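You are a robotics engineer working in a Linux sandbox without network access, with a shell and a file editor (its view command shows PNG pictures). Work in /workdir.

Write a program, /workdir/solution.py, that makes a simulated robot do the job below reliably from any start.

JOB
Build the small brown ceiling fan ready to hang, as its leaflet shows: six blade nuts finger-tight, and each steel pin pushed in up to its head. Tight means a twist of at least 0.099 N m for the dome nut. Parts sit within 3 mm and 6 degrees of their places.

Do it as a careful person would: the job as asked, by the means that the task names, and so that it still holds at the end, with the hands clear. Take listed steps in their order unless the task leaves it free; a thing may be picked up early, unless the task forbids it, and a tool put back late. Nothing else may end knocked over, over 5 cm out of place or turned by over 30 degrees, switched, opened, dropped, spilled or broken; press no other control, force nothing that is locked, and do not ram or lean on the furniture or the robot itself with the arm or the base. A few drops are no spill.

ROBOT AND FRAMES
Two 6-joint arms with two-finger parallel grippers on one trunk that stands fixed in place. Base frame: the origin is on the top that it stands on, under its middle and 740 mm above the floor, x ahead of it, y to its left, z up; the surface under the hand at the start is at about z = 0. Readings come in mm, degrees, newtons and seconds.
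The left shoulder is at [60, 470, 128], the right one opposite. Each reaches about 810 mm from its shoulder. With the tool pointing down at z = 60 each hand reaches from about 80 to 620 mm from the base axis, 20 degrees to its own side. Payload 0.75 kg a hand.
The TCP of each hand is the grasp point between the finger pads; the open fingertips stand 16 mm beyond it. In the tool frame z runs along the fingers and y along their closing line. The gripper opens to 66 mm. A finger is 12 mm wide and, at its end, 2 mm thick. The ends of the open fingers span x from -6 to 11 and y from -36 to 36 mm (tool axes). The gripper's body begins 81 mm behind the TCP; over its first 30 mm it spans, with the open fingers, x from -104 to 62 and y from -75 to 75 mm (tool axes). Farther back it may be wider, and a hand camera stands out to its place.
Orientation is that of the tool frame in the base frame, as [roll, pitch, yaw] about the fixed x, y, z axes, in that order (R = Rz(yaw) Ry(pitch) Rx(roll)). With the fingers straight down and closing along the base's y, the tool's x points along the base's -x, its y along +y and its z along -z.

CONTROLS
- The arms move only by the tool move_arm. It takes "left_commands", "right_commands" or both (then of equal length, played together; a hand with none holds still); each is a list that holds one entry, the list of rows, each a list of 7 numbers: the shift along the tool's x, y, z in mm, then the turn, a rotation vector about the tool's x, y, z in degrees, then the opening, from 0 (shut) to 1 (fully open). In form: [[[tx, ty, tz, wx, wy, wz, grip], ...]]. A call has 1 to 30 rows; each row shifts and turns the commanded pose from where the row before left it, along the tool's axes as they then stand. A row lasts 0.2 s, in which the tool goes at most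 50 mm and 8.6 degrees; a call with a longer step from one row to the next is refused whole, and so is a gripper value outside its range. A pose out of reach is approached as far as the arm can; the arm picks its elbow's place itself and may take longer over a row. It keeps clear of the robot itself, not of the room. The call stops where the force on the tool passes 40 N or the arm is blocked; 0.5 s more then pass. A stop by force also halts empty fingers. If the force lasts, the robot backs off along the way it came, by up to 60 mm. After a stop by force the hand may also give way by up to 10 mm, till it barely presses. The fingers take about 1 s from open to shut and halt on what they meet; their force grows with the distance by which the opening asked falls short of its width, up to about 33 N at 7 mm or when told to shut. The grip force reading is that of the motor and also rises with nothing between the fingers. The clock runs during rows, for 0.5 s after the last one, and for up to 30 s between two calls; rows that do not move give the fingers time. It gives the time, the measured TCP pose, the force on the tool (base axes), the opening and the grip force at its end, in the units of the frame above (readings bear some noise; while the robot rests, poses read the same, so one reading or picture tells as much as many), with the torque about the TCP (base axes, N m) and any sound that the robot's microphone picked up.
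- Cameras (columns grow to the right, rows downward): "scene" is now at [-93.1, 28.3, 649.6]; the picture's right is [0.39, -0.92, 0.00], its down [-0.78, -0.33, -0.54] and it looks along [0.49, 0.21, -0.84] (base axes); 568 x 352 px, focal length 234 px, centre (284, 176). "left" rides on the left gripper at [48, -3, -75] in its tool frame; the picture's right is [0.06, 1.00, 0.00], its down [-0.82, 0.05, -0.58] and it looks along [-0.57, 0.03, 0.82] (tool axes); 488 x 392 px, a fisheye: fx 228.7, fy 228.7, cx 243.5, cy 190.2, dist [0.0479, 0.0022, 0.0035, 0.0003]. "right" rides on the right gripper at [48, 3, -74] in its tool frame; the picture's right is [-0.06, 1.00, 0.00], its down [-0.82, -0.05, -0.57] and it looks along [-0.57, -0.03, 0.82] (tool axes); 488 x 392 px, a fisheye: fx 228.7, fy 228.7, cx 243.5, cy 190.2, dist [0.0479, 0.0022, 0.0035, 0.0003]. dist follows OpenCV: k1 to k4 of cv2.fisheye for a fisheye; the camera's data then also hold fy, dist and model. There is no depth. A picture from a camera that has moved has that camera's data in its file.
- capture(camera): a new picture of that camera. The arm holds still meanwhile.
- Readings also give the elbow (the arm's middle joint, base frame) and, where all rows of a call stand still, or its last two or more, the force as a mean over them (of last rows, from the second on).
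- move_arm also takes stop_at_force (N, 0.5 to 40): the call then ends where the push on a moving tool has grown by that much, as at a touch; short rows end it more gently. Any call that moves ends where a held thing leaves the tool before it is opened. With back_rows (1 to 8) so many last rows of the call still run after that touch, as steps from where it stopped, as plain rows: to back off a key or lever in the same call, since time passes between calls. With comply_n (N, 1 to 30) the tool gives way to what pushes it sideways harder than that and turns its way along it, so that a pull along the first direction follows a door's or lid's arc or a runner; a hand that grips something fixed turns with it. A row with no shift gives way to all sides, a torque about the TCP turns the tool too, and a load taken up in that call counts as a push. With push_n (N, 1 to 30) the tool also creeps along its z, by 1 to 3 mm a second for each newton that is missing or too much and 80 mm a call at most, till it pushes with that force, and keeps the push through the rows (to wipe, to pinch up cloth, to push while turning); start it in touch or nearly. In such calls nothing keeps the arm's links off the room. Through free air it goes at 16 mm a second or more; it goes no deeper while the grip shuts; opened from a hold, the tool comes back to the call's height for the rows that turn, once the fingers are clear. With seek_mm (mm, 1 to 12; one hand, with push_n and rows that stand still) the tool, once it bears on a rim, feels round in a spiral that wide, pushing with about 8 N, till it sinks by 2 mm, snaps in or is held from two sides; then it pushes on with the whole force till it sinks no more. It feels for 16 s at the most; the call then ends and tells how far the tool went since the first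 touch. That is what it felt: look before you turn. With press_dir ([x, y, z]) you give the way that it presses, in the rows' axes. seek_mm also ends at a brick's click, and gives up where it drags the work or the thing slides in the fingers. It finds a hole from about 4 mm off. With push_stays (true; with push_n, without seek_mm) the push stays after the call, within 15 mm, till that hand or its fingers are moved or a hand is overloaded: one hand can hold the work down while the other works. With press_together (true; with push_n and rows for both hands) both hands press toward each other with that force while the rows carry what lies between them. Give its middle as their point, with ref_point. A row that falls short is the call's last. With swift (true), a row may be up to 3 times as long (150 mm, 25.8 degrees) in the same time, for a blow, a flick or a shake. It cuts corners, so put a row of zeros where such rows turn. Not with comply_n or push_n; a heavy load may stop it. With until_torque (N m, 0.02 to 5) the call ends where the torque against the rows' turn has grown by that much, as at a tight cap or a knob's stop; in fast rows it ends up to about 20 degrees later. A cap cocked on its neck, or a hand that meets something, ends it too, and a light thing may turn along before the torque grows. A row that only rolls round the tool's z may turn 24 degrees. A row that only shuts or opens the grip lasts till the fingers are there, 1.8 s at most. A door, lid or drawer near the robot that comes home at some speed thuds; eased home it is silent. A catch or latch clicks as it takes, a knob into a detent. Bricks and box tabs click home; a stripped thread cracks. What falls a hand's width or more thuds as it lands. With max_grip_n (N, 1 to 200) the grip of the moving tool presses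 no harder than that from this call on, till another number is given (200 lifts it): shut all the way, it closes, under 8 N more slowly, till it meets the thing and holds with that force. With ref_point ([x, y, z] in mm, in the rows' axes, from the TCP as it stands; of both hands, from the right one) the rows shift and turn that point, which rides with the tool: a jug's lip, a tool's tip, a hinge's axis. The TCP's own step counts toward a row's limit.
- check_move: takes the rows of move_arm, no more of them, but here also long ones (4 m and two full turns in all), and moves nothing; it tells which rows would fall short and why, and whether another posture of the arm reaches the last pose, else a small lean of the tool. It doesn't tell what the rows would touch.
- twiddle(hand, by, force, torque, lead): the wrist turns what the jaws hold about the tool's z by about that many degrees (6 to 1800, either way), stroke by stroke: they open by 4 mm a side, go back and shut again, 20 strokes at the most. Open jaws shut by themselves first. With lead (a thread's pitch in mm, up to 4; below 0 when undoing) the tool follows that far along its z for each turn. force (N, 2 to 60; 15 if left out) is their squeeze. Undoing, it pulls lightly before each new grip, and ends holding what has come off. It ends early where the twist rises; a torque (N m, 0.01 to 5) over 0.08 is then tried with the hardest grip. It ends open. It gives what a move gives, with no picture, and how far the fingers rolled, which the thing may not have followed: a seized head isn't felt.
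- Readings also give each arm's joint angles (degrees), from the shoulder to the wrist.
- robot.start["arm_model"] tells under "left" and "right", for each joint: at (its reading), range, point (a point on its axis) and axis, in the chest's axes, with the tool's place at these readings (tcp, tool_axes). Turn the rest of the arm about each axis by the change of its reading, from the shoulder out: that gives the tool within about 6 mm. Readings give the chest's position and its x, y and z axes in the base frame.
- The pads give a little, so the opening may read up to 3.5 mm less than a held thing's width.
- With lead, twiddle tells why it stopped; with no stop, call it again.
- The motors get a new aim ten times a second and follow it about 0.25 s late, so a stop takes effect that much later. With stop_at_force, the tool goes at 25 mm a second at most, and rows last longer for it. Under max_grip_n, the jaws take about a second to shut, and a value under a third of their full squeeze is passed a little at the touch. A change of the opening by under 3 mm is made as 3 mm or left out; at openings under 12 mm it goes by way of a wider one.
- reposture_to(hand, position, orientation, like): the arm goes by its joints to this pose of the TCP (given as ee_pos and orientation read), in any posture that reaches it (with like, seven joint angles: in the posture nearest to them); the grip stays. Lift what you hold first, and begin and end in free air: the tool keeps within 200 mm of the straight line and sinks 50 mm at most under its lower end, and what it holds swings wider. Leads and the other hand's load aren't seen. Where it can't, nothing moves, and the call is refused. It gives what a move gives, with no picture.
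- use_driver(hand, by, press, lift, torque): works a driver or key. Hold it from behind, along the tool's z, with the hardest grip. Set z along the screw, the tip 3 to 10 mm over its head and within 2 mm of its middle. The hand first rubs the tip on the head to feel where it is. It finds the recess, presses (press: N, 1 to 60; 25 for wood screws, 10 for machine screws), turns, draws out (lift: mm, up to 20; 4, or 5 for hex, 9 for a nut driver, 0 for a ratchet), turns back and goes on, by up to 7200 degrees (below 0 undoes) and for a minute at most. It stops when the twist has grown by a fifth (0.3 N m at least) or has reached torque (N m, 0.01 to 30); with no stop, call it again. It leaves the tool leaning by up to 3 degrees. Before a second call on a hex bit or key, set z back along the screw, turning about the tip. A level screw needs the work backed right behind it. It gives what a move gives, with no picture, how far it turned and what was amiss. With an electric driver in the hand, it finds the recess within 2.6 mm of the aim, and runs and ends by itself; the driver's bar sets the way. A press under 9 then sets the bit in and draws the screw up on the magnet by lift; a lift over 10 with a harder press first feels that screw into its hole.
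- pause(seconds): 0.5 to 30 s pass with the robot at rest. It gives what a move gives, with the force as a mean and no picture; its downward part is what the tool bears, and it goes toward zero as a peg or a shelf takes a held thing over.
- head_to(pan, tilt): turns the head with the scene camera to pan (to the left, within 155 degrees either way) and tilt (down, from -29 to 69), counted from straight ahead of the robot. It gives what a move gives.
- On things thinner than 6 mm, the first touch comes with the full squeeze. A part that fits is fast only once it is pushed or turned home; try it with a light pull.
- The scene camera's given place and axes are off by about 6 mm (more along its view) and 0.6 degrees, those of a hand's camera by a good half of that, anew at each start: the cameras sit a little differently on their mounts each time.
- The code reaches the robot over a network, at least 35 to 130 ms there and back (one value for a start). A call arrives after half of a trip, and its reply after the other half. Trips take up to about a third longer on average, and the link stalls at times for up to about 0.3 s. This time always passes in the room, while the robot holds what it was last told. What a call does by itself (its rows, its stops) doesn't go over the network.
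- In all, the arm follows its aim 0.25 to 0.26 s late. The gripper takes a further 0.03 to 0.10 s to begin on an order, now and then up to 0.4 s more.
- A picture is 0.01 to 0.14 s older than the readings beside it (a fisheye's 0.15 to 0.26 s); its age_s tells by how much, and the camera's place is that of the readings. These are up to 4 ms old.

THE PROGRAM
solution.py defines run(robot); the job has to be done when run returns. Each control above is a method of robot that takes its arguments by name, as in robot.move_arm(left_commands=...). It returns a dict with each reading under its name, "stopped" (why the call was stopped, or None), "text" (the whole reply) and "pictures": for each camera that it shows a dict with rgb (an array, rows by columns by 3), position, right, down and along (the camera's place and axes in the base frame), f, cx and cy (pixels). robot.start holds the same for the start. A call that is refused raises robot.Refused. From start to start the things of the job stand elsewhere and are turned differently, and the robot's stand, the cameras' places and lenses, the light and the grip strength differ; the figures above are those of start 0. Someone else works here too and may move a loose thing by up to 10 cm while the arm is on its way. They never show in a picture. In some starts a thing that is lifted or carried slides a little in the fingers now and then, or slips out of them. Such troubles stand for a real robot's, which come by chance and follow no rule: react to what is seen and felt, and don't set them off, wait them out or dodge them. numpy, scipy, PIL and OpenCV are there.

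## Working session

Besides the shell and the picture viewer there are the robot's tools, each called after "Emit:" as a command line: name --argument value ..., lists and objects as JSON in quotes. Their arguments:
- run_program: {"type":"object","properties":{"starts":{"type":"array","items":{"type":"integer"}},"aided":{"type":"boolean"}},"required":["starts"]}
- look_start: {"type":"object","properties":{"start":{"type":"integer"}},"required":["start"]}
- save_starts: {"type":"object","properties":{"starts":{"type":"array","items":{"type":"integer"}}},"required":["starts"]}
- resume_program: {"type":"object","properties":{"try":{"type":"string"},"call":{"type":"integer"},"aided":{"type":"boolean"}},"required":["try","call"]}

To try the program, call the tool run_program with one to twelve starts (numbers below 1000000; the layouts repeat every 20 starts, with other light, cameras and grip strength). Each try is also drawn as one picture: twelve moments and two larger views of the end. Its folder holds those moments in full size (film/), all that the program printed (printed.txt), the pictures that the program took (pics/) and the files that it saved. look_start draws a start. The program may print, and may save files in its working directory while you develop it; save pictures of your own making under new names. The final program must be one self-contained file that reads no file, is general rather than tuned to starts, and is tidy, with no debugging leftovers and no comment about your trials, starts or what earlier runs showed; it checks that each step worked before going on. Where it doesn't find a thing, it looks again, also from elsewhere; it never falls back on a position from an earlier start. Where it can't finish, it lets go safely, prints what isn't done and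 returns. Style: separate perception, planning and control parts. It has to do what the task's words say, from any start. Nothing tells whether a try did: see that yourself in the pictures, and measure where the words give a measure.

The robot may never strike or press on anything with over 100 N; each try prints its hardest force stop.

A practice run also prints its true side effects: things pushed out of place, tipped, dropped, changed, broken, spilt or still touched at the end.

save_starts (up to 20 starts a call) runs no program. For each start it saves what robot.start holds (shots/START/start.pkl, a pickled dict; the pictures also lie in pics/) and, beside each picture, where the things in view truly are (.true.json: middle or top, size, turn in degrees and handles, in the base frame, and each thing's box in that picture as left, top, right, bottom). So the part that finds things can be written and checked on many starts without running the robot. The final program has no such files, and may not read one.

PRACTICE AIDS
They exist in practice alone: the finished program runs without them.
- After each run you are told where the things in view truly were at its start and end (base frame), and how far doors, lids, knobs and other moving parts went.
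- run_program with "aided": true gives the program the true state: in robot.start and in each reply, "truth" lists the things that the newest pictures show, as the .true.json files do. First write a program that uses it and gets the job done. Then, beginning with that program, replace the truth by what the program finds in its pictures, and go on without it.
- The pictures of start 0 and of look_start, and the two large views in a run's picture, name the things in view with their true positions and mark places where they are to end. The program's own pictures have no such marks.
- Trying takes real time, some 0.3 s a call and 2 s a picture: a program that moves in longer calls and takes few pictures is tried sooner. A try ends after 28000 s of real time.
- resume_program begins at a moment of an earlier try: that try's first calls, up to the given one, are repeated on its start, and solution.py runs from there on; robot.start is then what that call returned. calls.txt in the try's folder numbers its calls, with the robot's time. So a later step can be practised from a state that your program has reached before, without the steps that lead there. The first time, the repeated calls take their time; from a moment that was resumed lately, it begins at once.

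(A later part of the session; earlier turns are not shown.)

```bash
cd /workdir && cat src/c_vision.py src/d_chain.py
```

```text
# ======================================================================================
# Perception: pictures, and the fitting of shapes to their edges
# ======================================================================================

def given_pose(picture):
    axes = np.array([picture["right"], picture["down"], picture["along"]], float).T
    return pose(picture["position"], Rotation.from_matrix(axes).as_matrix())


def blurred(image, sigma):
    return cv2.GaussianBlur(image, (0, 0), sigma)


def lookup(image, uv):
    """An image's values at places between its pixels; uv has the shape rows x columns x 2."""
    uv = uv.astype(np.float32)
    return cv2.remap(image, uv[..., 0], uv[..., 1], cv2.INTER_LINEAR, borderMode=cv2.BORDER_REPLICATE)


def blank(mask, uv, border):
    """Clear the convex hull of some pixels, and a border round it."""
    outline = cv2.convexHull(np.rint(np.clip(uv, -2000, 2000)).astype(np.int32))
    cv2.fillConvexPoly(mask, outline, 0)
    cv2.polylines(mask, [outline], True, 0, border)


class View:
    """A picture with its lens, the camera's pose T, and the mask of pixels that show the room."""

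    def __init__(self, picture, T, tint=None):
        self.rgb, self.T = np.asarray(picture["rgb"]), T
        self.focal = np.array([picture["f"], picture.get("fy", picture["f"])])
        self.centre = np.array([picture["cx"], picture["cy"]])
        self.dist = picture.get("dist")
        self.size = np.array(self.rgb.shape[1::-1])
        self.free = np.zeros(self.rgb.shape[:2], np.uint8)
        self.free[3:-3, 3:-3] = 1
        if self.dist is not None:
            corners = cv2.connectedComponents((blurred(self.rgb.max(2), 2) < 12).astype(np.uint8))[1]
            rim = np.isin(corners, [k for k in corners[[0, 0, -1, -1], [0, -1, 0, -1]] if k])
            rows, columns = np.indices(rim.shape)
            rim &= np.hypot(columns - self.centre[0], rows - self.centre[1]) > 0.5 * self.size[0]
            self.free[cv2.dilate(rim.astype(np.uint8), np.ones((13, 13))) > 0] = 0
        self.tint, self.maps = tint, {}

    @property
    def eye(self):
        return self.T[:3, 3]

    def bend(self, angle):
        k, s = self.dist, angle * angle
        return 1 + s * (k[0] + s * (k[1] + s * (k[2] + s * k[3])))

    def project(self, points):
        q = (points - self.eye) @ self.T[:3, :3]
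        if self.dist is None:
            return self.centre + self.focal * q[..., :2] / np.maximum(q[..., 2:], 1e-3)
        r = np.maximum(np.hypot(q[..., :1], q[..., 1:2]), 1e-9)
        angle = np.arctan2(r, q[..., 2:])
        return self.centre + self.focal * q[..., :2] * angle * self.bend(np.minimum(angle, 1.5)) / r

    def rays(self, uv):
        q = (np.asarray(uv, float) - self.centre) / self.focal
        if self.dist is None:
            return unit(np.concatenate([q, 1 + 0 * q[..., :1]], -1)) @ self.T[:3, :3].T
        r = angle = np.linalg.norm(q, axis=-1, keepdims=True)
        for _ in range(8):
            angle = r / self.bend(angle)
        return np.concatenate([unit(q) * np.sin(angle), np.cos(angle)], -1) @ self.T[:3, :3].T

    def on_level(self, uv, z=0.0):
        d = self.rays(uv)
        return self.eye + d * (z - self.eye[2]) / np.minimum(d[..., 2:], -1e-3)

    def pixels(self, uv):
        """Flat indices of the nearest pixels; those outside go to the masked border."""
        u = np.clip(np.rint(uv), 0, self.size - 1).astype(np.int32)
        return u[..., 1] * self.size[0] + u[..., 0]

    def shows(self, points):
        return self.free.ravel()[self.pixels(self.project(points))] > 0

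    def mask_fingers(self, tool, width):
        s = np.linspace(0, 1, 5)[:, None, None, None]
        for side in (-1, 1):
            corners = apply(tool, finger_corners(width, side))
            for a, b in zip(corners, corners[1:]):
                rings = np.stack([a, b])
                uv = self.project(rings + s * (np.roll(rings, 1, 1) - rings)).reshape(-1, 2)
                blank(self.free, uv, 5)

    def cached(self, key, make):
        if key not in self.maps:
            self.maps[key] = make()
        return self.maps[key]

    @property
    def smooth(self):
        return self.cached("smooth", lambda: blurred(self.rgb.astype(np.float32), 0.6))

    @property
    def colour(self):
        """Redness, yellowness and brightness, as logarithms."""
        def make():
            r, g, b = np.moveaxis(np.log(blurred(self.rgb.astype(np.float32), 0.8) + 4), 2, 0)
            return np.dstack([r - g, g - b, g])
        return self.cached("colour", make)

    def table_colour(self):
        """The median colour of the table top in front of the robot."""
        grid = brick(np.arange(130, 530, 8), np.arange(-500, 500, 8), [0])
        seen = self.colour.reshape(-1, 3)[self.pixels(self.project(grid[self.shows(grid)]))]
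        if self.tint is not None:
            seen = seen[np.abs(seen[:, :2] - self.tint[:2]).max(1) < 0.05]
        return np.median(seen, axis=0) if len(seen) > 40 else self.tint

    def paint(self, paint):
        """For each pixel, from 0 to 1, how much it looks like that paint."""
        def make():
            table = self.cached("table", self.table_colour)
            tint = table if self.tint is None else self.tint
            red, yellow, light = np.moveaxis(self.colour - np.float32([*tint[:2], table[2]]), 2, 0)
            grey = ramp(-red - yellow, 0.08, 0.22)
            return {BROWN: lambda: ramp(red - 0.2 * yellow, 0.04, 0.12) * ramp(yellow, 0.4, 0.28),
                    BRASS: lambda: ramp(yellow - 0.5 * np.maximum(red, 0), 0.15, 0.35),
                    STEEL: lambda: grey * ramp(light, -1.1, -0.7),
                    BLACK: lambda: ramp(-red - yellow, 0.02, 0.15) * ramp(light, -0.35, -0.7),
                    CREAM: lambda: ramp(light, 0.15, 0.4) * ramp(red, -0.02, -0.08),
                    SHADE: lambda: ramp(light, -0.5, -1.3)}[paint]().astype(np.float32)
        return self.cached(("paint", paint), make)

    def edge_maps(self, reach):
        """Strength of the edges within reach of each pixel, for eight directions of their normals."""
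        def thin():
            image = self.colour * np.float32([3, 1.5, 1])
            gx, gy = (cv2.Sobel(image, cv2.CV_32F, *order, scale=0.125) for order in ((1, 0), (0, 1)))
            xx, xy, yy = (gx * gx).sum(2), (gx * gy).sum(2), (gy * gy).sum(2)
            slopes = [np.sqrt(np.abs(xx * c * c + 2 * xy * c * s + yy * s * s))
                      for c, s in drum((1, 0), sides=16)[:8, :2].astype(np.float32)]
            excess = [np.maximum(slopes[k] - 1.3 * slopes[k - 4] - 0.008, 0) for k in range(8)]
            return [e / (e + 0.04) for e in excess]

        def make():
            kernel = cv2.getStructuringElement(cv2.MORPH_ELLIPSE, (2 * reach - 1,) * 2)
            wide = [cv2.dilate(e, kernel) for e in self.cached("thin", thin)]
            return np.stack([((e - 0.6 * cv2.blur(e, (10 * reach + 5,) * 2)) * self.free).ravel() for e in wide])
        return self.cached(("edges", reach), make)

    def forget(self):
        self.maps.clear()


def hidden(eye, points, triangles):
    """Which of the points lie behind one of the triangles."""
    t, d = (triangles - eye).astype(np.float32), (points - eye).astype(np.float32)
    if not len(t) or not len(d):
        return np.zeros(len(d), bool)
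    axis = unit(unit(d).mean(0))
    cone = np.arccos(np.clip(unit(d) @ axis, -1, 1).min())
    centres, sizes = t.mean(1), np.linalg.norm(t - t.mean(1, keepdims=True), axis=2).max(1)
    ranges = np.linalg.norm(centres, axis=1)
    off = np.arccos(np.clip(centres @ axis / ranges, -1, 1)) - np.arcsin(np.minimum(sizes / ranges, 1))
    normals = np.cross(t[:, 1] - t[:, 0], t[:, 2] - t[:, 0])
    depths = (normals * t[:, 0]).sum(1)
    keep = (depths < 0) & ((off < cone) | (sizes > ranges))
    t, behind = t[keep], d @ normals[keep].T < depths[keep]
    for i in range(3):
        behind &= d @ np.cross(t[:, i - 1], t[:, i]).T <= 0
    return behind.any(1)


class Outline:
    """Points along those edges of a mesh that a view shows, with outward normals in the picture."""

    def __init__(self, view, mesh, T, blockers, most=400):
        self.view = view
        eye = apply(inv(T), view.eye)
        e = mesh.edges
        sight = unit(eye - (e[:, :3] + e[:, 3:6]) / 2)
        f1, f2 = (e[:, 6:9] * sight).sum(1), (e[:, 9:12] * sight).sum(1)
        marks = e[:, 12] == Mesh.MARK
        rims = ((f1 > 0) != (f2 > 0)) & ~marks
        keep = np.where(marks, f1 > 0.25, rims | (e[:, 12] == Mesh.CREASE) & (f1 > 0))
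        e, sight, marks, rims = e[keep], sight[keep], marks[keep], rims[keep]
        a, b = apply(T, e[:, :3]), apply(T, e[:, 3:6])
        ends = np.r_[0, np.cumsum(np.minimum(np.linalg.norm(view.project(a) - view.project(b), axis=1), 600))]
        self.spacing = max(2.0, ends[-1] / most / 2)
        s = np.arange(self.spacing / 2, ends[-1], self.spacing)
        i = np.searchsorted(ends, s) - 1
        points = a[i] + ((s - ends[i]) / (ends[i + 1] - ends[i]))[:, None] * (b[i] - a[i])
        inside = view.shows(points)
        i, points = i[inside], points[inside]
        R = T[:3, :3]
        lift = np.where(marks[:, None], e[:, 6:9], unit(e[:, 6:9] + e[:, 9:12]))
        lifted = points + (0.25 * lift + 0.4 * sight)[i] @ R.T
        seen = ~hidden(view.eye, lifted, np.vstack([apply(T, mesh.triangles), blockers]))
        i, points = i[seen], points[seen]
        uv = view.project(points)
        along = unit(view.project(points + 0.05 * unit(b - a)[i]) - uv)
        outward = view.project(points + 0.05 * np.where(marks[:, None], e[:, 9:12], lift)[i] @ R.T) - uv
        normals = along[:, ::-1] * (-1, 1)
        self.normals = normals * np.where((normals * outward).sum(1) < 0, -1, 1)[:, None]
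        self.local, self.paints = apply(inv(T), points), e[i, 13].astype(int)
        self.rims, self.borders = rims[i], (rims | marks)[i]

    def __len__(self):
        return len(self.local)

    def slopes(self, T):
        """The points' pixels, and how these move as the pose is nudged."""
        uv = self.view.project(apply(T, self.local))
        moves = [self.view.project(apply(nudged(T, step), self.local)) - uv for step in 0.01 * np.eye(6)]
        return uv, np.stack(moves, -1) / 0.01

    def contrast(self, uv, gap):
        """How much more of its paint lies inside than outside each border point."""
        result = np.zeros(uv.shape[:-1], np.float32)
        for paint in np.unique(self.paints[self.borders]):
            k = self.borders & (self.paints == paint)
            image, step = self.view.paint(paint).ravel(), gap * self.normals[k]
            result[..., k] = (image[self.view.pixels(uv[..., k, :] - step)]
                              - image[self.view.pixels(uv[..., k, :] + step)])
        return result

    def crossings(self, uv, reach):
        """Offsets along the normals at which the picture has edges, and the strengths of these."""
        s = np.arange(-reach - 1, reach + 1.01, 0.5)
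        line = uv[:, None] + s[:, None] * self.normals[:, None]
        along = self.normals[:, None, ::-1] * (-1, 1)
        profile = sum(lookup(self.view.smooth, line + k * along) for k in (-1, 0, 1)) / 3
        slope = np.linalg.norm(profile[:, 2:] - profile[:, :-2], axis=2)
        left, mid, right = slope[:, :-2], slope[:, 1:-1], slope[:, 2:]
        offsets = s[2:-2] + 0.25 * np.clip((left - right) / np.minimum(left - 2 * mid + right, -1e-6), -1, 1)
        relative = np.maximum(mid - 1.5, 0) / (profile[:, 2:-2].mean(2) + 25)
        strengths = ((mid > left) & (mid >= right)) * relative ** 2 / (relative ** 2 + 0.07 ** 2)
        gain = self.contrast(np.moveaxis(line[:, 2:-2], 1, 0), 2.0).T
        return offsets, strengths * np.where(self.borders[:, None], 0.75 + 0.35 * gain, 0.6)


class Fit:
    """A fitted pose with its covariance, and how well the pictures bear it out."""

    def __init__(self, T, C, information=None, support=0.0, count=0, score=0.0, contrast=0.0):
        self.T, self.C, self.information = T, C, information
        self.support, self.count, self.score, self.contrast = support, count, score, contrast


def outlines(views, mesh, T, blockers, most=400):
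    found = [Outline(view, mesh, T, blockers, most) for view in views]
    return [o for o in found if len(o) >= 6]


def search(mesh, T, C, views, blockers, keep):
    """The best few poses on a grid over all that the covariance C allows, with the grid's step in pixels."""
    found = outlines(views, mesh, T, blockers, 160)
    if not found:
        return [], 0
    slopes = [o.slopes(T) for o in found]
    values, vectors = np.linalg.eigh(C)
    root = vectors * np.sqrt(np.maximum(values, 0))
    across = np.vstack([np.einsum("ni,nij->nj", o.normals, J) for o, (_, J) in zip(found, slopes)]) @ root
    powers, axes = np.linalg.eigh(2 * across.T @ across / len(across))
    pixels = np.sqrt(np.maximum(powers, 1e-9))
    if pixels.max() < 1.2:
        return [(0.0, T)], 1
    for reach in (1, 2, 3, 4, 6, 8, 12):
        counts = np.rint(2.4 * pixels / (reach + 1.2) - 0.2)
        if np.prod(2 * counts + 1) * len(across) < 2.5e6:
            break
    ranges = [np.arange(-n, n + 1) * (reach + 1.2) / p for n, p in zip(counts, pixels)]
    grid = np.stack(np.meshgrid(*ranges), -1).reshape(-1, 6)
    grid = grid[(grid ** 2).sum(1) < 8]
    steps = grid @ (root @ axes).T
    scores = -0.01 * (grid ** 2).sum(1)
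    for o, (uv, J) in zip(found, slopes):
        places = np.float32(uv) + (np.float32(steps) @ np.float32(J.reshape(-1, 6).T)).reshape(len(steps), -1, 2)
        bins = np.rint(np.arctan2(o.normals[:, 1], o.normals[:, 0]) * 8 / np.pi).astype(int) % 8
        edges = o.view.edge_maps(reach)[bins, o.view.pixels(places)]
        scores += (edges + 0.4 * o.contrast(places, reach + 1.5)).sum(1) / len(across)
    best = []
    while len(best) < keep and scores.max() > (0.7 * best[0][0] if best else -9):
        k = scores.argmax()
        best.append((scores[k], nudged(T, steps[k])))
        scores[np.linalg.norm((grid - grid[k]) * pixels, axis=1) < 1.9 * (reach + 1.2)] = -9
    return best, reach


def refine(mesh, T, guess, C, views, blockers, widths):
    """Draw the pose T to the nearest edges, within ever fewer pixels. The last unknown is the edges' swell."""
    prior = np.diag(np.full(7, 1 / 0.25 ** 2))
    prior[:6, :6] = np.linalg.inv(C + 1e-6 * np.eye(6))
    for width in widths:
        found = outlines(views, mesh, T, blockers)
        if not found:
            return Fit(guess, C)
        rows, offsets, strengths, contrasts = [], [], [], []
        for o in found:
            uv, J = o.slopes(T)
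            rows.append(np.c_[np.einsum("ni,nij->nj", o.normals, J), o.borders])
            crossing, strength = o.crossings(uv, np.ceil(2.5 * width))
            offsets.append(crossing), strengths.append(strength), contrasts.append(o.contrast(uv, 2.0)[o.rims])
        A, offsets, strengths = np.vstack(rows), np.vstack(offsets), np.vstack(strengths)
        trust = min(1.0, 150 / len(A)) / 0.5 ** 2
        away, step = np.r_[difference(guess, T), 0], np.zeros(7)
        for sigma in width * np.array([1, 1, 0.85, 0.7, 0.7, 0.7]):
            weights = strengths * np.exp(-0.5 * ((offsets - (A @ step)[:, None]) / sigma) ** 2)
            total = weights.sum(1)
            aims = (weights * offsets).sum(1) / (total + 1e-9)
            w = trust * total / (total + 0.25) / max(1.0, sigma)
            H = A.T @ (w[:, None] * A)
            step = np.linalg.solve(H + prior, A.T @ (w * aims) - prior @ away)
        T = nudged(T, step[:6])
    near = (strengths * np.exp(-0.5 * ((offsets - (A @ step)[:, None]) / 0.8) ** 2)).max(1)
    borders = A[:, 6] > 0
    support = float(np.minimum(near[borders] / 0.5, 1).mean()) if borders.any() else 0.0
    contrasts = np.concatenate(contrasts)
    contrast = float(contrasts.mean()) if len(contrasts) else 0.0
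    surprise = (away + step) @ prior @ (away + step)
    information = H[:6, :6] - np.outer(H[:6, 6], H[:6, 6]) / (H[6, 6] + prior[6, 6])
    return Fit(T, np.linalg.inv(information + prior[:6, :6]), information, support, len(A),
               near.mean() + 0.2 * contrast - 0.003 * surprise, contrast)


def fit(mesh, guesses, views, blockers=None, keep=2):
    """The pose of a mesh that best suits the views, near one of the guesses: pairs of pose and covariance."""
    blockers = np.zeros((0, 3, 3)) if blockers is None else blockers
    starts = []
    for guess, C in guesses:
        best, reach = search(mesh, guess, C, views, blockers, keep)
        starts += [(score, T, guess, C, reach) for score, T in best]
    results = [Fit(*guesses[0])]
    for _, T, guess, C, reach in sorted(starts, key=lambda s: -s[0])[:keep + (len(guesses) > 1)]:
        widths = [reach + 1.0] * (1 + (reach > 2)) + [2.0] * (reach > 1) + [1.3, 0.9]
        results.append(refine(mesh, T, guess, C, views, blockers, widths))
    return max(results, key=lambda r: r.score if r.count else -9.0)


# ======================================================================================
# Kinematics of an arm, and its calibration against things that its camera sees
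# ======================================================================================

MOUNT_ERROR = (3.0, 3.0, 6.0, 0.4, 0.4, 0.4)


def hinge(axis, angle):
    c, s = np.cos(np.radians(angle)), np.sin(np.radians(angle))
    i, j = (axis + 1) % 3, (axis + 2) % 3
    T = np.eye(4)
    T[i, i], T[i, j], T[j, i], T[j, j] = c, -s, s, c
    return T


def read_pose(reply, side):
    return pose(reply[side + "_ee_pos"],
                Rotation.from_euler("xyz", reply[side + "_orientation"], degrees=True).as_matrix())


class Chain:
    """Six joints with a spherical wrist. At zero angles the arm stands upright."""

    AXES = (2, 1, 1, 2, 1, 2)

    def __init__(self, start, side):
        model = start["arm_model"][side]
        self.used = [i for i, (low, high) in enumerate(model["range"]) if high > low]
        at, points, axes, ranges = (np.array(model[key], float)[self.used] for key in ("at", "point", "axis", "range"))
        self.shoulder = points[1] + np.array([0, 0, start["chest position"][2]])
        self.signs, self.links = np.ones(6), []
        joints = [points[1], points[1], points[2], points[2], points[4], points[4]]
        T = np.eye(4)
        for i, axis in enumerate(self.AXES):
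            self.links.append(pose(apply(inv(T), joints[i])))
            self.signs[i] = np.sign(T[:3, axis] @ axes[i])
            T = T @ self.links[i] @ hinge(axis, self.signs[i] * at[i])
        self.hand = inv(T) @ pose(model["tcp"], np.array(model["tool_axes"], float).T)
        self.hand = pose(self.hand[2, 3] * EZ, rot(heading(self.hand[:3, 0]) * EZ))
        self.upper, self.fore = self.links[2][[0, 2], 3], self.links[4][2, 3]
        self.links[0], self.links[4] = pose(self.shoulder), shift(z=self.fore)
        self.links[2] = shift(self.upper[0], 0, self.upper[1])
        self.limits = np.sort(ranges * self.signs[:, None], axis=1)

    def angles(self, readings):
        return np.array(readings, float)[self.used] * self.signs

    def readings(self, q):
        result = np.zeros(7)
        result[self.used] = q * self.signs
        return result.tolist()

    def frames(self, q):
        result, T = [], np.eye(4)
        for link, axis, angle in zip(self.links, self.AXES, q):
            T = T @ link @ hinge(axis, angle)
            result.append(T)
        return result + [T @ self.hand]

    def tool(self, q):
        return self.frames(q)[-1]

    def solve(self, T, near=None):
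        """Joint angles for a tool pose, elbow up; with the wrist bent forward, or else nearest to near."""
        flange = T @ inv(self.hand)
        d = flange[:3, 3] - self.shoulder
        out, length, upper = np.hypot(d[0], d[1]), np.linalg.norm(d), np.linalg.norm(self.upper)
        cosine = (upper ** 2 + length ** 2 - self.fore ** 2) / (2 * upper * length)
        if abs(cosine) > 1:
            return None
        slope = np.arctan2(out, d[2]) - np.arccos(cosine)
        fore = np.degrees(np.arctan2(out - upper * np.sin(slope), d[2] - upper * np.cos(slope))) % 360
        lift = np.degrees(slope - np.arctan2(*self.upper))
        M = (hinge(2, heading(d)) @ hinge(1, fore))[:3, :3].T @ flange[:3, :3]
        roll, bend = heading(M[:, 2]), np.degrees(np.arccos(np.clip(M[2, 2], -1, 1)))
        twist = heading((hinge(2, roll) @ hinge(1, bend))[:3, :3].T @ M[:, 0])
        q = np.array([heading(d), lift, fore - lift, roll, bend, twist])
        if near is None:
            return q
        options = [near + wrap(o - near) for o in (q, q + (0, 0, 0, 180, -2 * bend, 180))]
        return min(options, key=lambda o: np.abs(o - near).sum())

    def loads(self, q):
        """Rough torques of the arm's own weight on its joints, in N m."""
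        F = self.frames(q)
        masses = [((F[1][:3, 3] + F[2][:3, 3]) / 2, 1.2, 2), ((F[2][:3, 3] + F[4][:3, 3]) / 2, 1.4, 3),
                  (apply(F[6], (-5, 0, -120)), 0.9, 6)]
        torques = np.zeros(6)
        for point, mass, joints in masses:
            for j in range(1, joints):
                lever, axis = point - F[j][:3, 3], F[j][:3, self.AXES[j]]
                torques[j] += 0.00981 * mass * (lever[0] * axis[1] - lever[1] * axis[0])
        return torques


def fit_fingers(pictures, mount, tint):
    """The tool's pose in the axes of its camera, from the fingers' edges in pictures at full opening."""
    rows = []
    for side in (-1, 1):
        p = (FINGER_EDGES + (0, FULL_OPENING / 2, 0)) * (1, side, 1)
        for a, b, s, t, out in ((0, 1, 0.1, 0.9, (0, -side, 1)), (1, 2, 0.02, 0.85, (0, -side, 0)),
                                (0, 4, 0.03, 0.6, (1, side, 1))):
            rows.append([*(p[a] + s * (p[b] - p[a])), *(p[a] + t * (p[b] - p[a])), *unit((1, 0, -1)), *unit(out),
                         Mesh.MARK, BLACK])
    views = [View(picture, np.eye(4), tint) for picture in pictures]
    for view in views:
        view.maps["table"] = tint
    guess = inv(mount)
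    return fit(Mesh(edges=np.array(rows)), [(guess, spread(MOUNT_ERROR, np.eye(4), guess))], views, keep=4)


class Calibration:
    """Where a hand truly is for given joint readings.

    The unknowns are an offset and a give under load for each joint, the error of the camera's mount, and the
    place and heading of a landmark on the table that the camera has seen from several sides.
    """

    SIGMAS = np.r_[[1.5] * 6, 0.001, 0.3, 0.5, 0.5, 0.5, 0.001, MOUNT_ERROR, 15, 15, 10]

    def __init__(self, chain, mount):
        self.chain, self.given_mount = chain, mount
        self.x, self.C = np.zeros(len(self.SIGMAS)), np.diag(self.SIGMAS ** 2)
        self.anchor, self.fingers, self.sightings = np.eye(4), None, []

    def offsets(self, q, x=None, loads=None):
        x = self.x if x is None else x
        return x[:6] + x[6:12] * (self.chain.loads(q) if loads is None else loads)

    def tool(self, q):
        return self.chain.tool(q + self.offsets(q))

    def solve(self, T, near=None):
        true = self.chain.solve(T, near)
        return None if true is None else true - self.offsets(true - self.offsets(true))

    def mount(self, x=None):
        return nudged(self.given_mount, (self.x if x is None else x)[12:18])

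    def landmark(self, x=None):
        x = self.x if x is None else x
        return self.anchor @ shift(x[18], x[19]) @ hinge(2, x[20])

    def predicted(self, q, x, loads):
        """The landmark's pose in the camera's axes."""
        return inv(self.chain.tool(q + self.offsets(q, x, loads)) @ self.mount(x)) @ self.landmark(x)

    def doubt(self, q):
        """Covariance of the landmark's pose as the camera should see it."""
        loads = self.chain.loads(q)
        seen = self.predicted(q, self.x, loads)
        J = np.array([difference(seen, self.predicted(q, self.x + step, loads)) / 0.01
                      for step in 0.01 * np.eye(len(self.x))]).T
        return J @ self.C @ J.T + self.noise(seen)

    @staticmethod
    def noise(seen):
        return spread([0.3] * 3 + [0.1] * 3, np.eye(4), seen)

    @staticmethod
    def whitener(found, extra):
        return np.linalg.cholesky(np.linalg.inv(np.linalg.inv(found.information + 1e-4 * np.eye(6)) + extra)).T

    def see_fingers(self, found):
        self.fingers = found.T, self.whitener(found, spread([0.4] * 3 + [0.3] * 3))

    def sighting(self, q, camera, found):
        seen = inv(camera) @ found.T
        return q, self.chain.loads(q), seen, self.whitener(found, self.noise(seen))

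    def misfits(self, x):
        return [W @ difference(seen, self.predicted(q, x, loads)) for q, loads, seen, W in self.sightings]

    def update(self):
        def residuals(x):
            blocks = self.misfits(x)
            if self.fingers:
                blocks.append(self.fingers[1] @ difference(self.fingers[0], inv(self.mount(x))))
            return np.reshape(blocks, (-1, 6))

        for k in range(4):
            r = residuals(self.x)
            w = np.repeat(1 / (1 + (r ** 2).sum(1) / 15), 6) ** (k / 3)
            J = np.array([(residuals(self.x + step) - r).ravel() / 0.01 for step in 0.01 * np.eye(len(self.x))]).T
            self.C = np.linalg.inv(J.T @ (w[:, None] * J) + np.diag(self.SIGMAS ** -2))
            self.x = self.x - self.C @ (J.T @ (w * r.ravel()) + self.x / self.SIGMAS ** 2)
```

```bash
cd /workdir && cat src/e_scene.py src/f_planning.py
```

```text
# ======================================================================================
# Perception: finding the parts on the table
# ======================================================================================

TABLE_AREA = (90.0, 620.0, -420.0, 540.0)


class Thing:
    """A part and where it is. It is loose on the table until it is fitted to the fan."""

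    def __init__(self, kind, T):
        self.kind, self.T, self.fitted = kind, T, False

    @property
    def middle(self):
        return apply(self.T, self.kind.middle)


def on_table(T, place, yaw, height=0.6, tilt=0.4):
    """A guess for a resting part, with the doubt about its place and its heading."""
    return T, spread([place, place, height, tilt, tilt, yaw], pose(T[:3, 3]), T)


def level(T):
    """The nearest pose that stands upright on the table."""
    return shift(T[0, 3], T[1, 3]) @ turn(z=heading(T[:3, 0]))


def blockers_of(things):
    return np.vstack([np.zeros((0, 3, 3))] + [apply(t.T, t.kind.mesh.triangles) for t in things])


def lumps_of(things):
    return [(lump, t.T) for t in things for lump in t.kind.lumps]


def around(point, reach):
    return (max(point[0] - reach, TABLE_AREA[0]), min(point[0] + reach, TABLE_AREA[1]),
            max(point[1] - reach, TABLE_AREA[2]), min(point[1] + reach, TABLE_AREA[3]))


class TableMap:
    """Several views laid flat on levels over the table, without the lumps that are known already."""

    def __init__(self, views, lumps, area, step, border):
        self.views, self.step, self.border = views, step, int(border / step) + 2
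        self.xs, self.ys = (np.arange(low - self.border * step, high + self.border * step, step)
                            for low, high in (area[:2], area[2:]))
        self.layers, self.masks = {}, [view.free.copy() for view in views]
        for view, mask in zip(views, self.masks):
            for lump, T in lumps:
                points = apply(T, lump.skin)
                ahead = points[unit(points - view.eye) @ view.T[:3, 2] > 0.2]
                if len(ahead) > 2:
                    blank(mask, view.project(ahead), 3)

    def layer(self, paint, z):
        """How much each place on that level looks like the paint, and how well it is seen."""
        if (paint, z) not in self.layers:
            points = np.dstack(np.broadcast_arrays(self.xs[:, None], self.ys, z))
            total = seen = 0
            for view, mask in zip(self.views, self.masks):
                k = view.pixels(view.project(points))
                weight = mask.ravel()[k] * 400.0 / np.linalg.norm(points - view.eye, axis=2)
                total, seen = total + weight * view.paint(paint).ravel()[k], seen + weight
            self.layers[paint, z] = np.float32([total, seen]) / np.float32(seen + 0.1)
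        return self.layers[paint, z]

    def mean(self, paint, points):
        total, b = 0, self.border
        for x, y, z in points:
            i, j = round(x / self.step), round(y / self.step)
            layer = self.layer(paint, 2 * self.step * round(z / self.step / 2))
            total = total + layer[:, b + i:len(self.xs) - b + i, b + j:len(self.ys) - b + j]
        return total[0] / np.maximum(total[1], 0.6 * len(points))

    def peaks(self, kind, rest, period, count):
        """The poses at which a part's paint fills its inside and stops at its border."""
        skin = apply(rest, kind.skin)
        directions = drum((1, 0), sides=12)
        halo = skin[(skin @ directions.T).argmax(0)] + max(6.0, 2 * self.step) * directions
        halo[:, 2] = apply(rest, kind.core)[:, 2].mean()
        oblong = np.ptp(skin[:, :2], axis=0).max() > 1.7 * np.ptp(skin[:, :2], axis=0).min()
        yaws = np.arange(0, period, 6 if kind.radius > 60 else 15) if oblong else [0]
        scores = []
        for yaw in yaws:
            sides = np.array([self.mean(kind.paint, side) for side in apply(turn(z=yaw), halo).reshape(4, 3, 3)])
            inside = self.mean(kind.paint, apply(turn(z=yaw) @ rest, kind.core))
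            scores.append(inside - 0.5 * sides.mean(0) - 0.5 * sides.max(0))
        scores = np.array(scores)
        best = blurred(scores.max(0), 0.7)
        size = 2 * int(0.4 * np.ptp(skin[:, :2], axis=0).min() / self.step) + 3
        tops = np.argwhere((best >= cv2.dilate(best, np.ones((size, size)))) & (best > 0.05))
        tops = sorted(tops, key=lambda ij: -best[tuple(ij)])[:count]
        return [(best[i, j], shift(self.xs[i + self.border], self.ys[j + self.border])
                 @ turn(z=yaws[scores[:, i, j].argmax()]) @ rest, oblong) for i, j in tops]


def best_views(views, kind, T, blockers, count):
    """The views that show most of a part."""
    sizes = [len(o) * o.spacing for o in (Outline(view, kind.mesh, T, blockers, 80) for view in views)]
    return [views[k] for k in np.argsort(sizes)[::-1][:count] if sizes[k] > 12]


def turned(T, yaw, about=None):
    """T turned about an upright line through a point, or through its origin."""
    about = T[:3, 3] if about is None else about
    return pose(about) @ turn(z=yaw) @ pose(-about) @ T


def headings(kind, T, period, oblong, place):
    """Guesses that cover the headings which a part found at about T may have."""
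    if not period:
        return [on_table(T, place, 0.1)]
    yaws = np.arange(0, period, 180 if oblong else 15)
    return [on_table(turned(T, yaw, apply(T, kind.middle)), place, 6) for yaw in yaws]


def overlaps(kind, T, things):
    core = apply(T, kind.core)
    return any(((apply(inv(t.T), core) @ lump.planes[:, :3].T + lump.planes[:, 3]).max(1) < 1).mean() > 0.3
               for t in things for lump in t.kind.lumps)


def detect(kind, views, known, count, area=TABLE_AREA, fixtures=()):
    """Up to count parts of a kind that rest within an area; each comes with its fit and its holder."""
    step = 4.0 if kind.radius > 40 else 2.0
    table = TableMap(views, lumps_of(known) + list(fixtures), area, step, np.abs(kind.skin).max() + 25)
    blockers, found = blockers_of(known), []
    for rest, period, holder in RESTS[kind]:
        for score, T, oblong in table.peaks(kind, rest, period, 2 * count + 3):
            chosen = best_views(views, kind, T, blockers, 3)
            if chosen:
                result = fit(kind.mesh, headings(kind, T, period, oblong, step + 1.5), chosen, blockers)
                result.merit = result.support + 0.5 * result.contrast + 0.5 * score
                base = level(result.T @ inv(rest))
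                result.T, result.holder = base @ rest, holder and (holder, base)
                found.append(result)
    taken, results = list(known), []
    for result in sorted(found, key=lambda r: -r.merit):
        if len(results) < count and result.merit > 0.9 and not overlaps(kind, result.T, taken):
            taken.append(Thing(kind, result.T))
            results.append(result)
    return results


def find_backdrop(view):
    """Lumps for the leaflet and the other pale boards that stand behind the parts, leaning back."""
    xs, lumps = np.arange(330, 900, 4), []
    for y in np.arange(TABLE_AREA[2], 440, 30):
        points = brick(xs, y + np.arange(0, 31, 10), [0]).reshape(len(xs), -1, 3)
        pale = lookup(np.maximum(view.paint(STEEL), view.paint(CREAM)), view.project(points))
        onward = cv2.blur(pale, (1, 25), anchor=(0, 0))
        hits = ((pale > 0.6) & (onward > 0.7)).any(1)
        if hits.any():
            x = xs[hits.argmax()] - 3
            corners = [(x + dx, y + dy, z) for dx, z in ((0, 0), (200, 0), (115, 310), (200, 310)) for dy in (0, 30)]
            lumps.append((Lump(np.array(corners, float), 100), np.eye(4)))
    return lumps


# ======================================================================================
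# Planning: free space and ways through it
# ======================================================================================

class Trouble(Exception):
    """A step cannot go on as it was planned."""


class Obstacles:
    """Convex lumps at their places, over the table."""

    def __init__(self, placed):
        self.planes = [lump.planes @ inv(T) for lump, T in placed]
        self.middles = np.array([apply(T, lump.middle) for lump, T in placed])
        self.radii = np.array([lump.radius for lump, _ in placed])

    def gap(self, points, margins, limit=30.0, table=True):
        """The least distance of the points, less their margins, to anything; at most limit."""
        least = min(limit, (points[:, 2] - margins).min()) if table else limit
        near = cdist(points, self.middles) - self.radii - margins[:, None] < least
        for k in np.nonzero(near.any(0))[0]:
            planes, chosen = self.planes[k], near[:, k]
            least = min(least, ((points[chosen] @ planes[:, :3].T + planes[:, 3]).max(1) - margins[chosen]).min())
        return least


class Room:
    """All that is known to stand on the table."""

    def __init__(self, shoulders):
        self.things, self.holders, self.boards = [], [], []
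        self.fixtures = [(Lump(drum((55, 0), (55, 110)), 100), np.eye(4)),
                         (Lump(drum((40, 110), (40, 700)), 100), np.eye(4))]
        for x, y, _ in shoulders:
            self.fixtures += [(Lump(drum((108, 0), (108, 25), (70, 60)), 100), shift(x, y)),
                              (Lump(drum((75, 0), (75, 170)), 100), shift(x, y))]

    def others(self, *things):
        return [t for t in self.things if t not in things]

    def obstacles(self, without=(), extra=()):
        return Obstacles(self.fixtures + self.boards + self.holders + lumps_of(self.others(*without)) + list(extra))


def finger_skin():
    corners = finger_corners(0, 1)
    return np.vstack([Lump(np.vstack([a, b]), spacing).skin
                      for a, b, spacing in zip(corners, corners[1:], (3.5, 6, 8, 10, 10))])


FINGER_SKIN = finger_skin()
BODY_SKIN = np.vstack([Lump(points, 14).skin for points in HAND_BODY])


def hand_skin(width):
    """Points on the hand, and margins for them that grow with their distance from the fingertips."""
    finger = FINGER_SKIN + (0, width / 2, 0)
    points = np.vstack([finger, finger * (1, -1, 1), BODY_SKIN])
    return points, 0.6 + 0.045 * (FINGERTIP - points[:, 2])


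class Planner:
    """Postures and routes of one arm."""

    REACH = np.array([7.5, 7.5, 6.0, 3.5, 3.5, 3.0])

    def __init__(self, calibration):
        self.calibration, self.chain = calibration, calibration.chain
        self.limits = self.chain.limits + (6, -6)
        self.limits[2], self.limits[4, 0] = (24, 150), 14
        self.random = np.random.default_rng(0)

    def posture(self, T):
        q = self.calibration.solve(T)
        if q is None or (q < self.limits[:, 0]).any() or (q > self.limits[:, 1]).any():
            return None
        return q if np.hypot(*(T[:2, 3] - self.chain.shoulder[:2])) > 160 else None

    def strain(self, q):
        """A cost for postures near the joints' limits."""
        room = np.minimum(q - self.limits[:, 0], self.limits[:, 1] - q)
        return float((ramp(room, 25, 0) ** 2).sum())

    def gap(self, q, obstacles, width, load=None, table=True):
        """Free distance round the arm; load holds the points of what it carries, in the tool's axes."""
        frames = self.chain.frames(q + self.calibration.offsets(q))
        shoulder, elbow, wrist = (frames[k][:3, 3] for k in (1, 2, 4))
        links = np.vstack([np.linspace((shoulder + elbow) / 2, elbow, 4), np.linspace(elbow, wrist, 9)])
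        points, margins = hand_skin(width)
        if load is not None:
            points, margins = np.vstack([points, load]), np.r_[margins, np.zeros(len(load))]
        points, margins = np.vstack([apply(frames[-1], points), links]), np.r_[margins, np.full(len(links), 52)]
        return obstacles.gap(points, margins, table=table)

    def least_gap(self, poses, obstacles, width, load=None):
        """The least distance to things along straight lines through the poses; below zero if there is no way."""
        least, last = 30.0, None
        for A, B in zip(poses, poses[1:] or poses):
            for s in np.linspace(0, 1, int(distance(A, B) / 12) + 2):
                q = self.posture(blend(A, B, s))
                if q is None or last is not None and np.abs(q - last).max() > 25:
                    return -99.0
                least, last = min(least, self.gap(q, obstacles, width, load, table=False)), q
                if least < 0:
                    return least
        return least

    def length(self, a, b):
        return np.linalg.norm((a - b) * self.REACH, axis=-1)

    def route(self, start, goal, obstacles, width, load=None, margin=16.0):
        """Postures between which the arm can go straight in its joints."""
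        ends = [(q, self.gap(q, obstacles, width, load) - 1) for q in (start, goal)]

        def free(a, b):
            n = int(self.length(a, b) / 12) + 2
            for k in self.random.permutation(n):
                q = a + (b - a) * k / (n - 1)
                needed = min([margin] + [gap + 0.12 * self.length(q, end) for end, gap in ends])
                if self.gap(q, obstacles, width, load) < needed:
                    return False
            return True

        if free(start, goal):
            return [start, goal]
        trees = [[[start]], [[goal]]]
        for k in range(500):
            tree, other = trees[k % 2], trees[1 - k % 2]
            scatter = min(0.4 + k / 60, 2.5) * np.array([14, 12, 14, 14, 16, 25])
            q = start + (goal - start) * self.random.random() + scatter * (self.random.normal(size=6) - np.eye(6)[1])
            q = np.clip(q, self.limits[:, 0], self.limits[:, 1])
            branch = min(tree, key=lambda path: self.length(path[-1], q))
            q = branch[-1] + (q - branch[-1]) * min(1.0, 300 / (self.length(branch[-1], q) + 1e-9))
            if self.posture(self.calibration.tool(q)) is None or not free(branch[-1], q):
                continue
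            tree.append(branch + [q])
            meet = min(other, key=lambda path: self.length(path[-1], q))
            if free(q, meet[-1]):
                return shortened((tree[-1] + meet[::-1])[::-1 if k % 2 else 1], free)
        raise Trouble("no free way for the arm")

    def vantages(self, target, reach, attitudes, obstacles, width=FULL_OPENING, load=None):
        """Those postures with the given yaws and leans from which the camera sees a target beyond the fingers."""
        for yaw, lean in attitudes:
            tool = pose(target, pointing(yaw, lean))
            q = self.posture(tool @ pose(-self.calibration.mount()[:3, 3] - reach * (rot(-15 * EY) @ EZ)))
            if q is not None and self.gap(q, obstacles, width, load) > 15:
                yield q


def shortened(path, free):
    result, i = [path[0]], 0
    while i < len(path) - 1:
        i = next(j for j in range(len(path) - 1, i, -1) if j == i + 1 or free(path[i], path[j]))
        result.append(path[i])
    return result
```

```bash
cd /workdir && cat src/g_grasps.py src/h_control.py
```

```text
# ======================================================================================
# Planning: how to hold a part so that it can be taken at one place and left at another
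# ======================================================================================

APPROACH, LIFT = 45.0, 45.0


class Grasp:
    """A way to hold a part whose width between the pads is known.

    The tool has a yaw and a lean in the part's frame, and the point lies depth beyond its TCP and pad along its x.
    A grasp that does not mount is good for moving the part on the table only.
    """

    def __init__(self, point, yaw, lean, depth, width, cost, mounts=True, pad=4.0, slack=12.0):
        self.T = pose(point, pointing(yaw, lean)) @ shift(-pad, 0, -depth)
        self.width, self.opening, self.cost, self.mounts = width, width + slack, cost, mounts


def tips_over(height, lean):
    """The height of the fingertips' middle when their lower corner is at that height."""
    return height + 5.2 * abs(np.sin(np.radians(lean)))


def both_ways(*leans):
    return [sign * lean for lean in leans for sign in (1, -1)]


GRASPS = {
    BLADE: [Grasp((50, 0, tips_over(3, lean)), yaw, lean, 16, 21, abs(lean) / 30 + yaw / 180, yaw == 0, slack=16)
            for yaw in (0, 180) for lean in [0] + both_ways(10, 20, 30)],
    NUT: [Grasp((0, 0, 1.8), 0, 0, 16, 13, 0, pad=0)]
    + [Grasp((0, 0, tips_over(1.2, lean)), 0, lean, 14.5, 13, abs(lean) / 30, False, slack=10)
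       for lean in (15, 25, 35, 45, -15, -30)],
    ROD: [Grasp((0, 0, 180), 90, lean, 6, 20, abs(lean - 15) / 30) for lean in (5, 15, 25, 35)],
    PIN: [Grasp((0, 0, -4.2), 0, lean, 16, 12.5, abs(lean - 143) / 20, slack=10) for lean in (130, 137, 143, 148)],
    BELL: [Grasp((0, 0, 60.5), 0, lean, 9, 34, abs(lean - 60) / 40 if lean > 0 else 0.8)
           for lean in (52, 60, 68, -48, -56)]
    + [Grasp((0, 0, tips_over(54, lean)), 0, lean, 16, 34, 0.3, False) for lean in (0, 25)],
    RING: [Grasp((0, 0, 7), 0, lean, 13, 36, abs(lean - 50) / 40) for lean in (44, 50, 55)]
    + [Grasp((0, 0, tips_over(1.5, lean)), 0, lean, 16, 36, 0.3, False) for lean in (0, 25, -25)],
    CUP: [Grasp((8 * np.sign(lean), side * 42, 44), 0, lean, 16, 4, abs(lean - 45) / 40 if lean > 0 else 0.8, slack=12)
          for side in (-1, 1) for lean in (35, 45, 55, -40)]
    + [Grasp((0, 42, 41), 0, 0, 16, 4, 0.3, False, slack=12)],
    SHACKLE: [Grasp((0, 0, 50), 0, lean, 9, 28, abs(lean - 35) / 40, abs(lean) > 15)
              for lean in (0, 25, 35, 45, 55, -25, -40)],
    REEL: [Grasp((0, 0, 0), 0, lean, 11, 30, abs(abs(lean) - 65) / 60) for lean in both_ways(*range(35, 146, 10))],
}


class Place:
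    """A pose at which a part is taken or left; turns about its z by the period do as well (0: by any angle).

    The way leads out of a fit, in the room's axes. A part that lies free has none.
    """

    def __init__(self, T, period, way=None):
        self.T, self.period, self.way = T, period, way


class Stance:
    """A grasp at a place: the poses of the part and of the tool, and the way by which the two leave together."""

    def __init__(self, grasp, T, way, cost):
        self.grasp, self.T, self.tool, self.way, self.cost = grasp, T, T @ grasp.T, way, cost


def reachable_stances(planner, place, grasp, near):
    points, margins = hand_skin(grasp.opening)
    for angle in np.arange(0, 360, place.period or 15):
        T = place.T @ turn(z=angle)
        tool = T @ grasp.T
        roll = abs(angle_between(tool[:3, 1], EZ) - 90)
        if tool[2, 2] > 0 or place.way is None and roll > 8 or (apply(tool, points)[:, 2] - margins).min() < -1.5:
            continue
        ways = [LIFT * EZ, 3 * EZ - APPROACH * tool[:3, 2]] if place.way is None else [place.way]
        for rank, way in enumerate(ways):
            postures = [planner.posture(X) for X in (tool, moved(tool, way), tool @ shift(z=-APPROACH))]
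            if all(q is not None for q in postures):
                cost = np.mean([planner.strain(q) for q in postures]) * 2 + planner.length(postures[0], near) / 1500
                yield Stance(grasp, T, way, cost + roll / 30 + 0.5 * rank)


def best_stance(planner, kind, places, grasp, obstacles, near):
    """The cheapest stance with a free way for the open hand and for the loaded one, or None."""
    best, load = None, apply(inv(grasp.T), kind.skin)
    options = [s for place in places for s in reachable_stances(planner, place, grasp, near)]
    for s in sorted(options, key=lambda s: s.cost):
        if best and s.cost >= best.cost:
            break
        away = moved(s.tool, s.way)
        gap = planner.least_gap([s.tool, s.tool @ shift(z=-APPROACH)], obstacles, grasp.opening)
        if gap >= 0:
            gap = min(gap, planner.least_gap([s.tool, away], obstacles, grasp.width))
        if gap >= 0 and planner.least_gap([blend(s.tool, away, 0.8), away], obstacles, grasp.width, load) >= 0:
            s.cost += 2 * ramp(gap, 8, 0) ** 2
            best = s if best is None or s.cost < best.cost else best
    return best


def plan_transfer(planner, kind, start, ends, obstacles, near):
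    """The stances in which to take a part and to leave it at one of the ends, or None."""
    best, least = None, np.inf
    for grasp in sorted(GRASPS[kind], key=lambda g: g.cost):
        if grasp.cost + 0.5 < least and (grasp.mounts or ends[0].way is None):
            first = best_stance(planner, kind, [start], grasp, obstacles, near)
            last = first and best_stance(planner, kind, ends, grasp, obstacles, planner.posture(first.tool))
            if last and grasp.cost + first.cost + last.cost < least:
                best, least = (first, last), grasp.cost + first.cost + last.cost
    return best


# ======================================================================================
# Control of one arm
# ======================================================================================

class Arm:
    """Moves an arm by its calibrated pose, and takes its pictures.

    Friction holds each joint until its aim is some way ahead of it. The arm keeps that lead in its commands,
    on the side toward which the joint is to go. A joint at rest breaks loose with a jerk, so it is given a short
    run before it has to stop exactly.
    """

    LEAD, RUN, SCATTER = np.array([0.14, 0.58, 0.35, 0.14, 0.18, 0.12]), 0.5, 0.11

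    def __init__(self, robot, side):
        self.robot, self.side = robot, side
        self.chain = Chain(robot.start, side)
        picture = robot.start["pictures"][side]
        self.calibration = Calibration(self.chain, inv(read_pose(robot.start, side)) @ given_pose(picture))
        self.planner = Planner(self.calibration)
        self.tint = View(picture, given_pose(picture)).table_colour()
        self.grip, self.hold = 1.0, None
        self.note(robot.start)
        self.aim = self.q.copy()

    def note(self, reply):
        self.reply = reply
        joints = self.chain.angles(reply[self.side + "_joint angles"])
        self.q = self.chain.solve(read_pose(reply, self.side), joints)
        if self.q is None:
            self.q = joints
        self.width = reply[self.side + "_gripper_width"]

    @property
    def tool(self):
        return self.calibration.tool(self.q)

    def sag(self, q):
        return -0.05 * np.abs(self.chain.loads(q)) * np.eye(6)[1]

    def view_of(self, picture, q, width):
        tool = self.calibration.tool(q)
        view = View(picture, tool @ self.calibration.mount(), self.tint)
        view.mask_fingers(tool, width)
        view.shot = picture, q, width
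        return view

    def look(self):
        picture = self.robot.capture(camera=self.side)["pictures"][self.side]
        q = self.chain.solve(given_pose(picture) @ inv(self.calibration.given_mount), self.q)
        if q is not None:
            self.q = q
        return self.view_of(picture, self.q, self.width)

    def send(self, aims, rest=2, **options):
        """Command the aims in turn, one row each; tells whether the arm was stopped on the way."""
        rows, ends, last = [], [], self.chain.tool(self.aim)
        for aim in list(aims) + [aims[-1] if len(aims) else self.aim] * rest:
            goal = self.chain.tool(aim)
            step = difference(last, goal)
            n = int(max(np.linalg.norm(step[:3]) / 48, np.linalg.norm(step[3:]) / 8.4)) + 1
            parts = [blend(last, goal, k / n) for k in range(n + 1)]
            rows += [[*map(float, difference(a, b)), float(self.grip)] for a, b in zip(parts, parts[1:])]
            ends += [aim] * n
            last = goal
        for k in range(0, len(rows), 30):
            self.note(self.robot.move_arm(**{self.side + "_commands": [rows[k:k + 30]]}, **options))
            self.aim = ends[k:k + 30][-1]
            if self.reply["stopped"] or any("out of reach" in key for key in self.reply):
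                self.aim = self.q.copy()
                return True
        return False

    def follow(self, path, rest=1, touching=False, **options):
        """Go through postures. Unless the hand may be touching something, a stop is a trouble."""
        path = np.vstack([self.q, path])
        spans = np.ptp(path, axis=0)
        due, sides, aims = path[0], np.zeros(6), []
        for q in path[1:]:
            moving = (np.abs(q - due) > 0.02) & (spans > 0.12)
            sides = np.where(moving, np.sign(q - due), sides)
            if not aims:
                aims.append(due + sides * self.LEAD + self.sag(due))
            due = np.where(moving, q, due)
            aims.append(due + sides * self.LEAD + self.sag(due))
        stopped = self.send(aims, rest, **options)
        if stopped and not touching:
            raise Trouble(f"the {self.side} arm was stopped: {self.reply['stopped'] or 'out of reach'}")
        if not touching:
            trust = np.where(np.abs(self.q - due) < 1.5, 0.6 * (spans > 0.4) + 0.4 * (spans.max() > 8), 0)
            self.aim = self.aim + trust * (sides != 0) * (self.q - due)
        return stopped

    def travel(self, route):
        for a, b in zip(route, route[1:]):
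            tools = [self.chain.tool(q) for q in np.linspace(a, b, 9)]
            steps = np.array([difference(A, B) for A, B in zip(tools, tools[1:])])
            rows = 8 * max(np.linalg.norm(steps[:, :3], axis=1).max() / 40,
                           np.linalg.norm(steps[:, 3:], axis=1).max() / 7.8)
            self.follow([a + (b - a) * s for s in eased(rows)], rest=1 if b is route[-1] else 0)

    def postures(self, goal, step):
        start, q, path = self.tool, self.q, []
        for s in eased(max(distance(start, goal) / step, np.linalg.norm(difference(start, goal)[3:]) / 4)):
            q = self.calibration.solve(blend(start, goal, s), q)
            if q is None:
                raise Trouble("a pose is out of reach")
            path.append(q)
        return path

    def line(self, goal, step=12.0, **options):
        return self.follow(self.postures(goal, step), **options)

    def settle(self, goal, point, away, within=0.5, tries=4):
        """Bring a point that rides with the tool to its place, always from the side away. Along that it may miss."""
        weights = np.diag([1, 1, 1, 0.8, 0.8, 0.5])
        weights[:3, :3] -= 0.7 * np.outer(unit(away), unit(away))

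        def miss(q):
            T = self.calibration.tool(q)
            return weights @ np.r_[apply(goal, point) - apply(T, point), rotvec(goal[:3, :3] @ T[:3, :3].T)]

        for k in range(tries):
            error = miss(self.q)
            if np.linalg.norm(error[:3]) < within * (1 + 0.15 * k) and np.linalg.norm(error[3:]) < 0.4 + within:
                break
            J = np.array([(error - miss(self.q + step)) / 0.01 for step in 0.01 * np.eye(6)]).T
            step = self.cheapest_step(J, error)
            outward = unit(away) @ J[:3]
            sides = np.where(np.abs(outward) > 0.3, -np.sign(outward), np.sign(step))
            start = np.where((step != 0) & (step * sides < self.RUN), step - sides * self.RUN, 0)
            self.follow([self.q + start, self.q + start, self.q + step][0 if start.any() else 2:])
        return np.linalg.norm(miss(self.q)[:3])

    def cheapest_step(self, J, error):
        """The joints' step against an error. A joint stays put if its friction would add more error than it saves."""
        best = (np.inf, None)
        for chosen in list(itertools.product((False, True), repeat=6))[1:]:
            k, step = np.array(chosen), np.zeros(6)
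            step[k] = np.linalg.solve(J[:, k].T @ J[:, k] + 0.01 * np.eye(k.sum()), J[:, k].T @ error)
            cost = ((error - J @ step) ** 2).sum() + ((J[:, k] * self.SCATTER) ** 2).sum()
            best = min(best, (cost, step), key=lambda pair: pair[0])
        return best[1]

    def relax(self):
        """Stop pressing: aim at where the arm is."""
        self.send([self.q + self.sag(self.q)], rest=0)

    def open_to(self, width, **options):
        self.grip = float(np.clip(width / FULL_OPENING, 0, 1))
        self.send([], rest=1, **options)
        return self.width


def eased(rows):
    """Fractions of a way, one for each row, that start and end gently."""
    n = int(np.ceil(rows))
    speeds = np.ones(max(n, 1)) if n < 4 else np.r_[0.35, 0.7, np.ones(n - 2), 0.65, 0.3]
    return np.cumsum(speeds) / speeds.sum()
```

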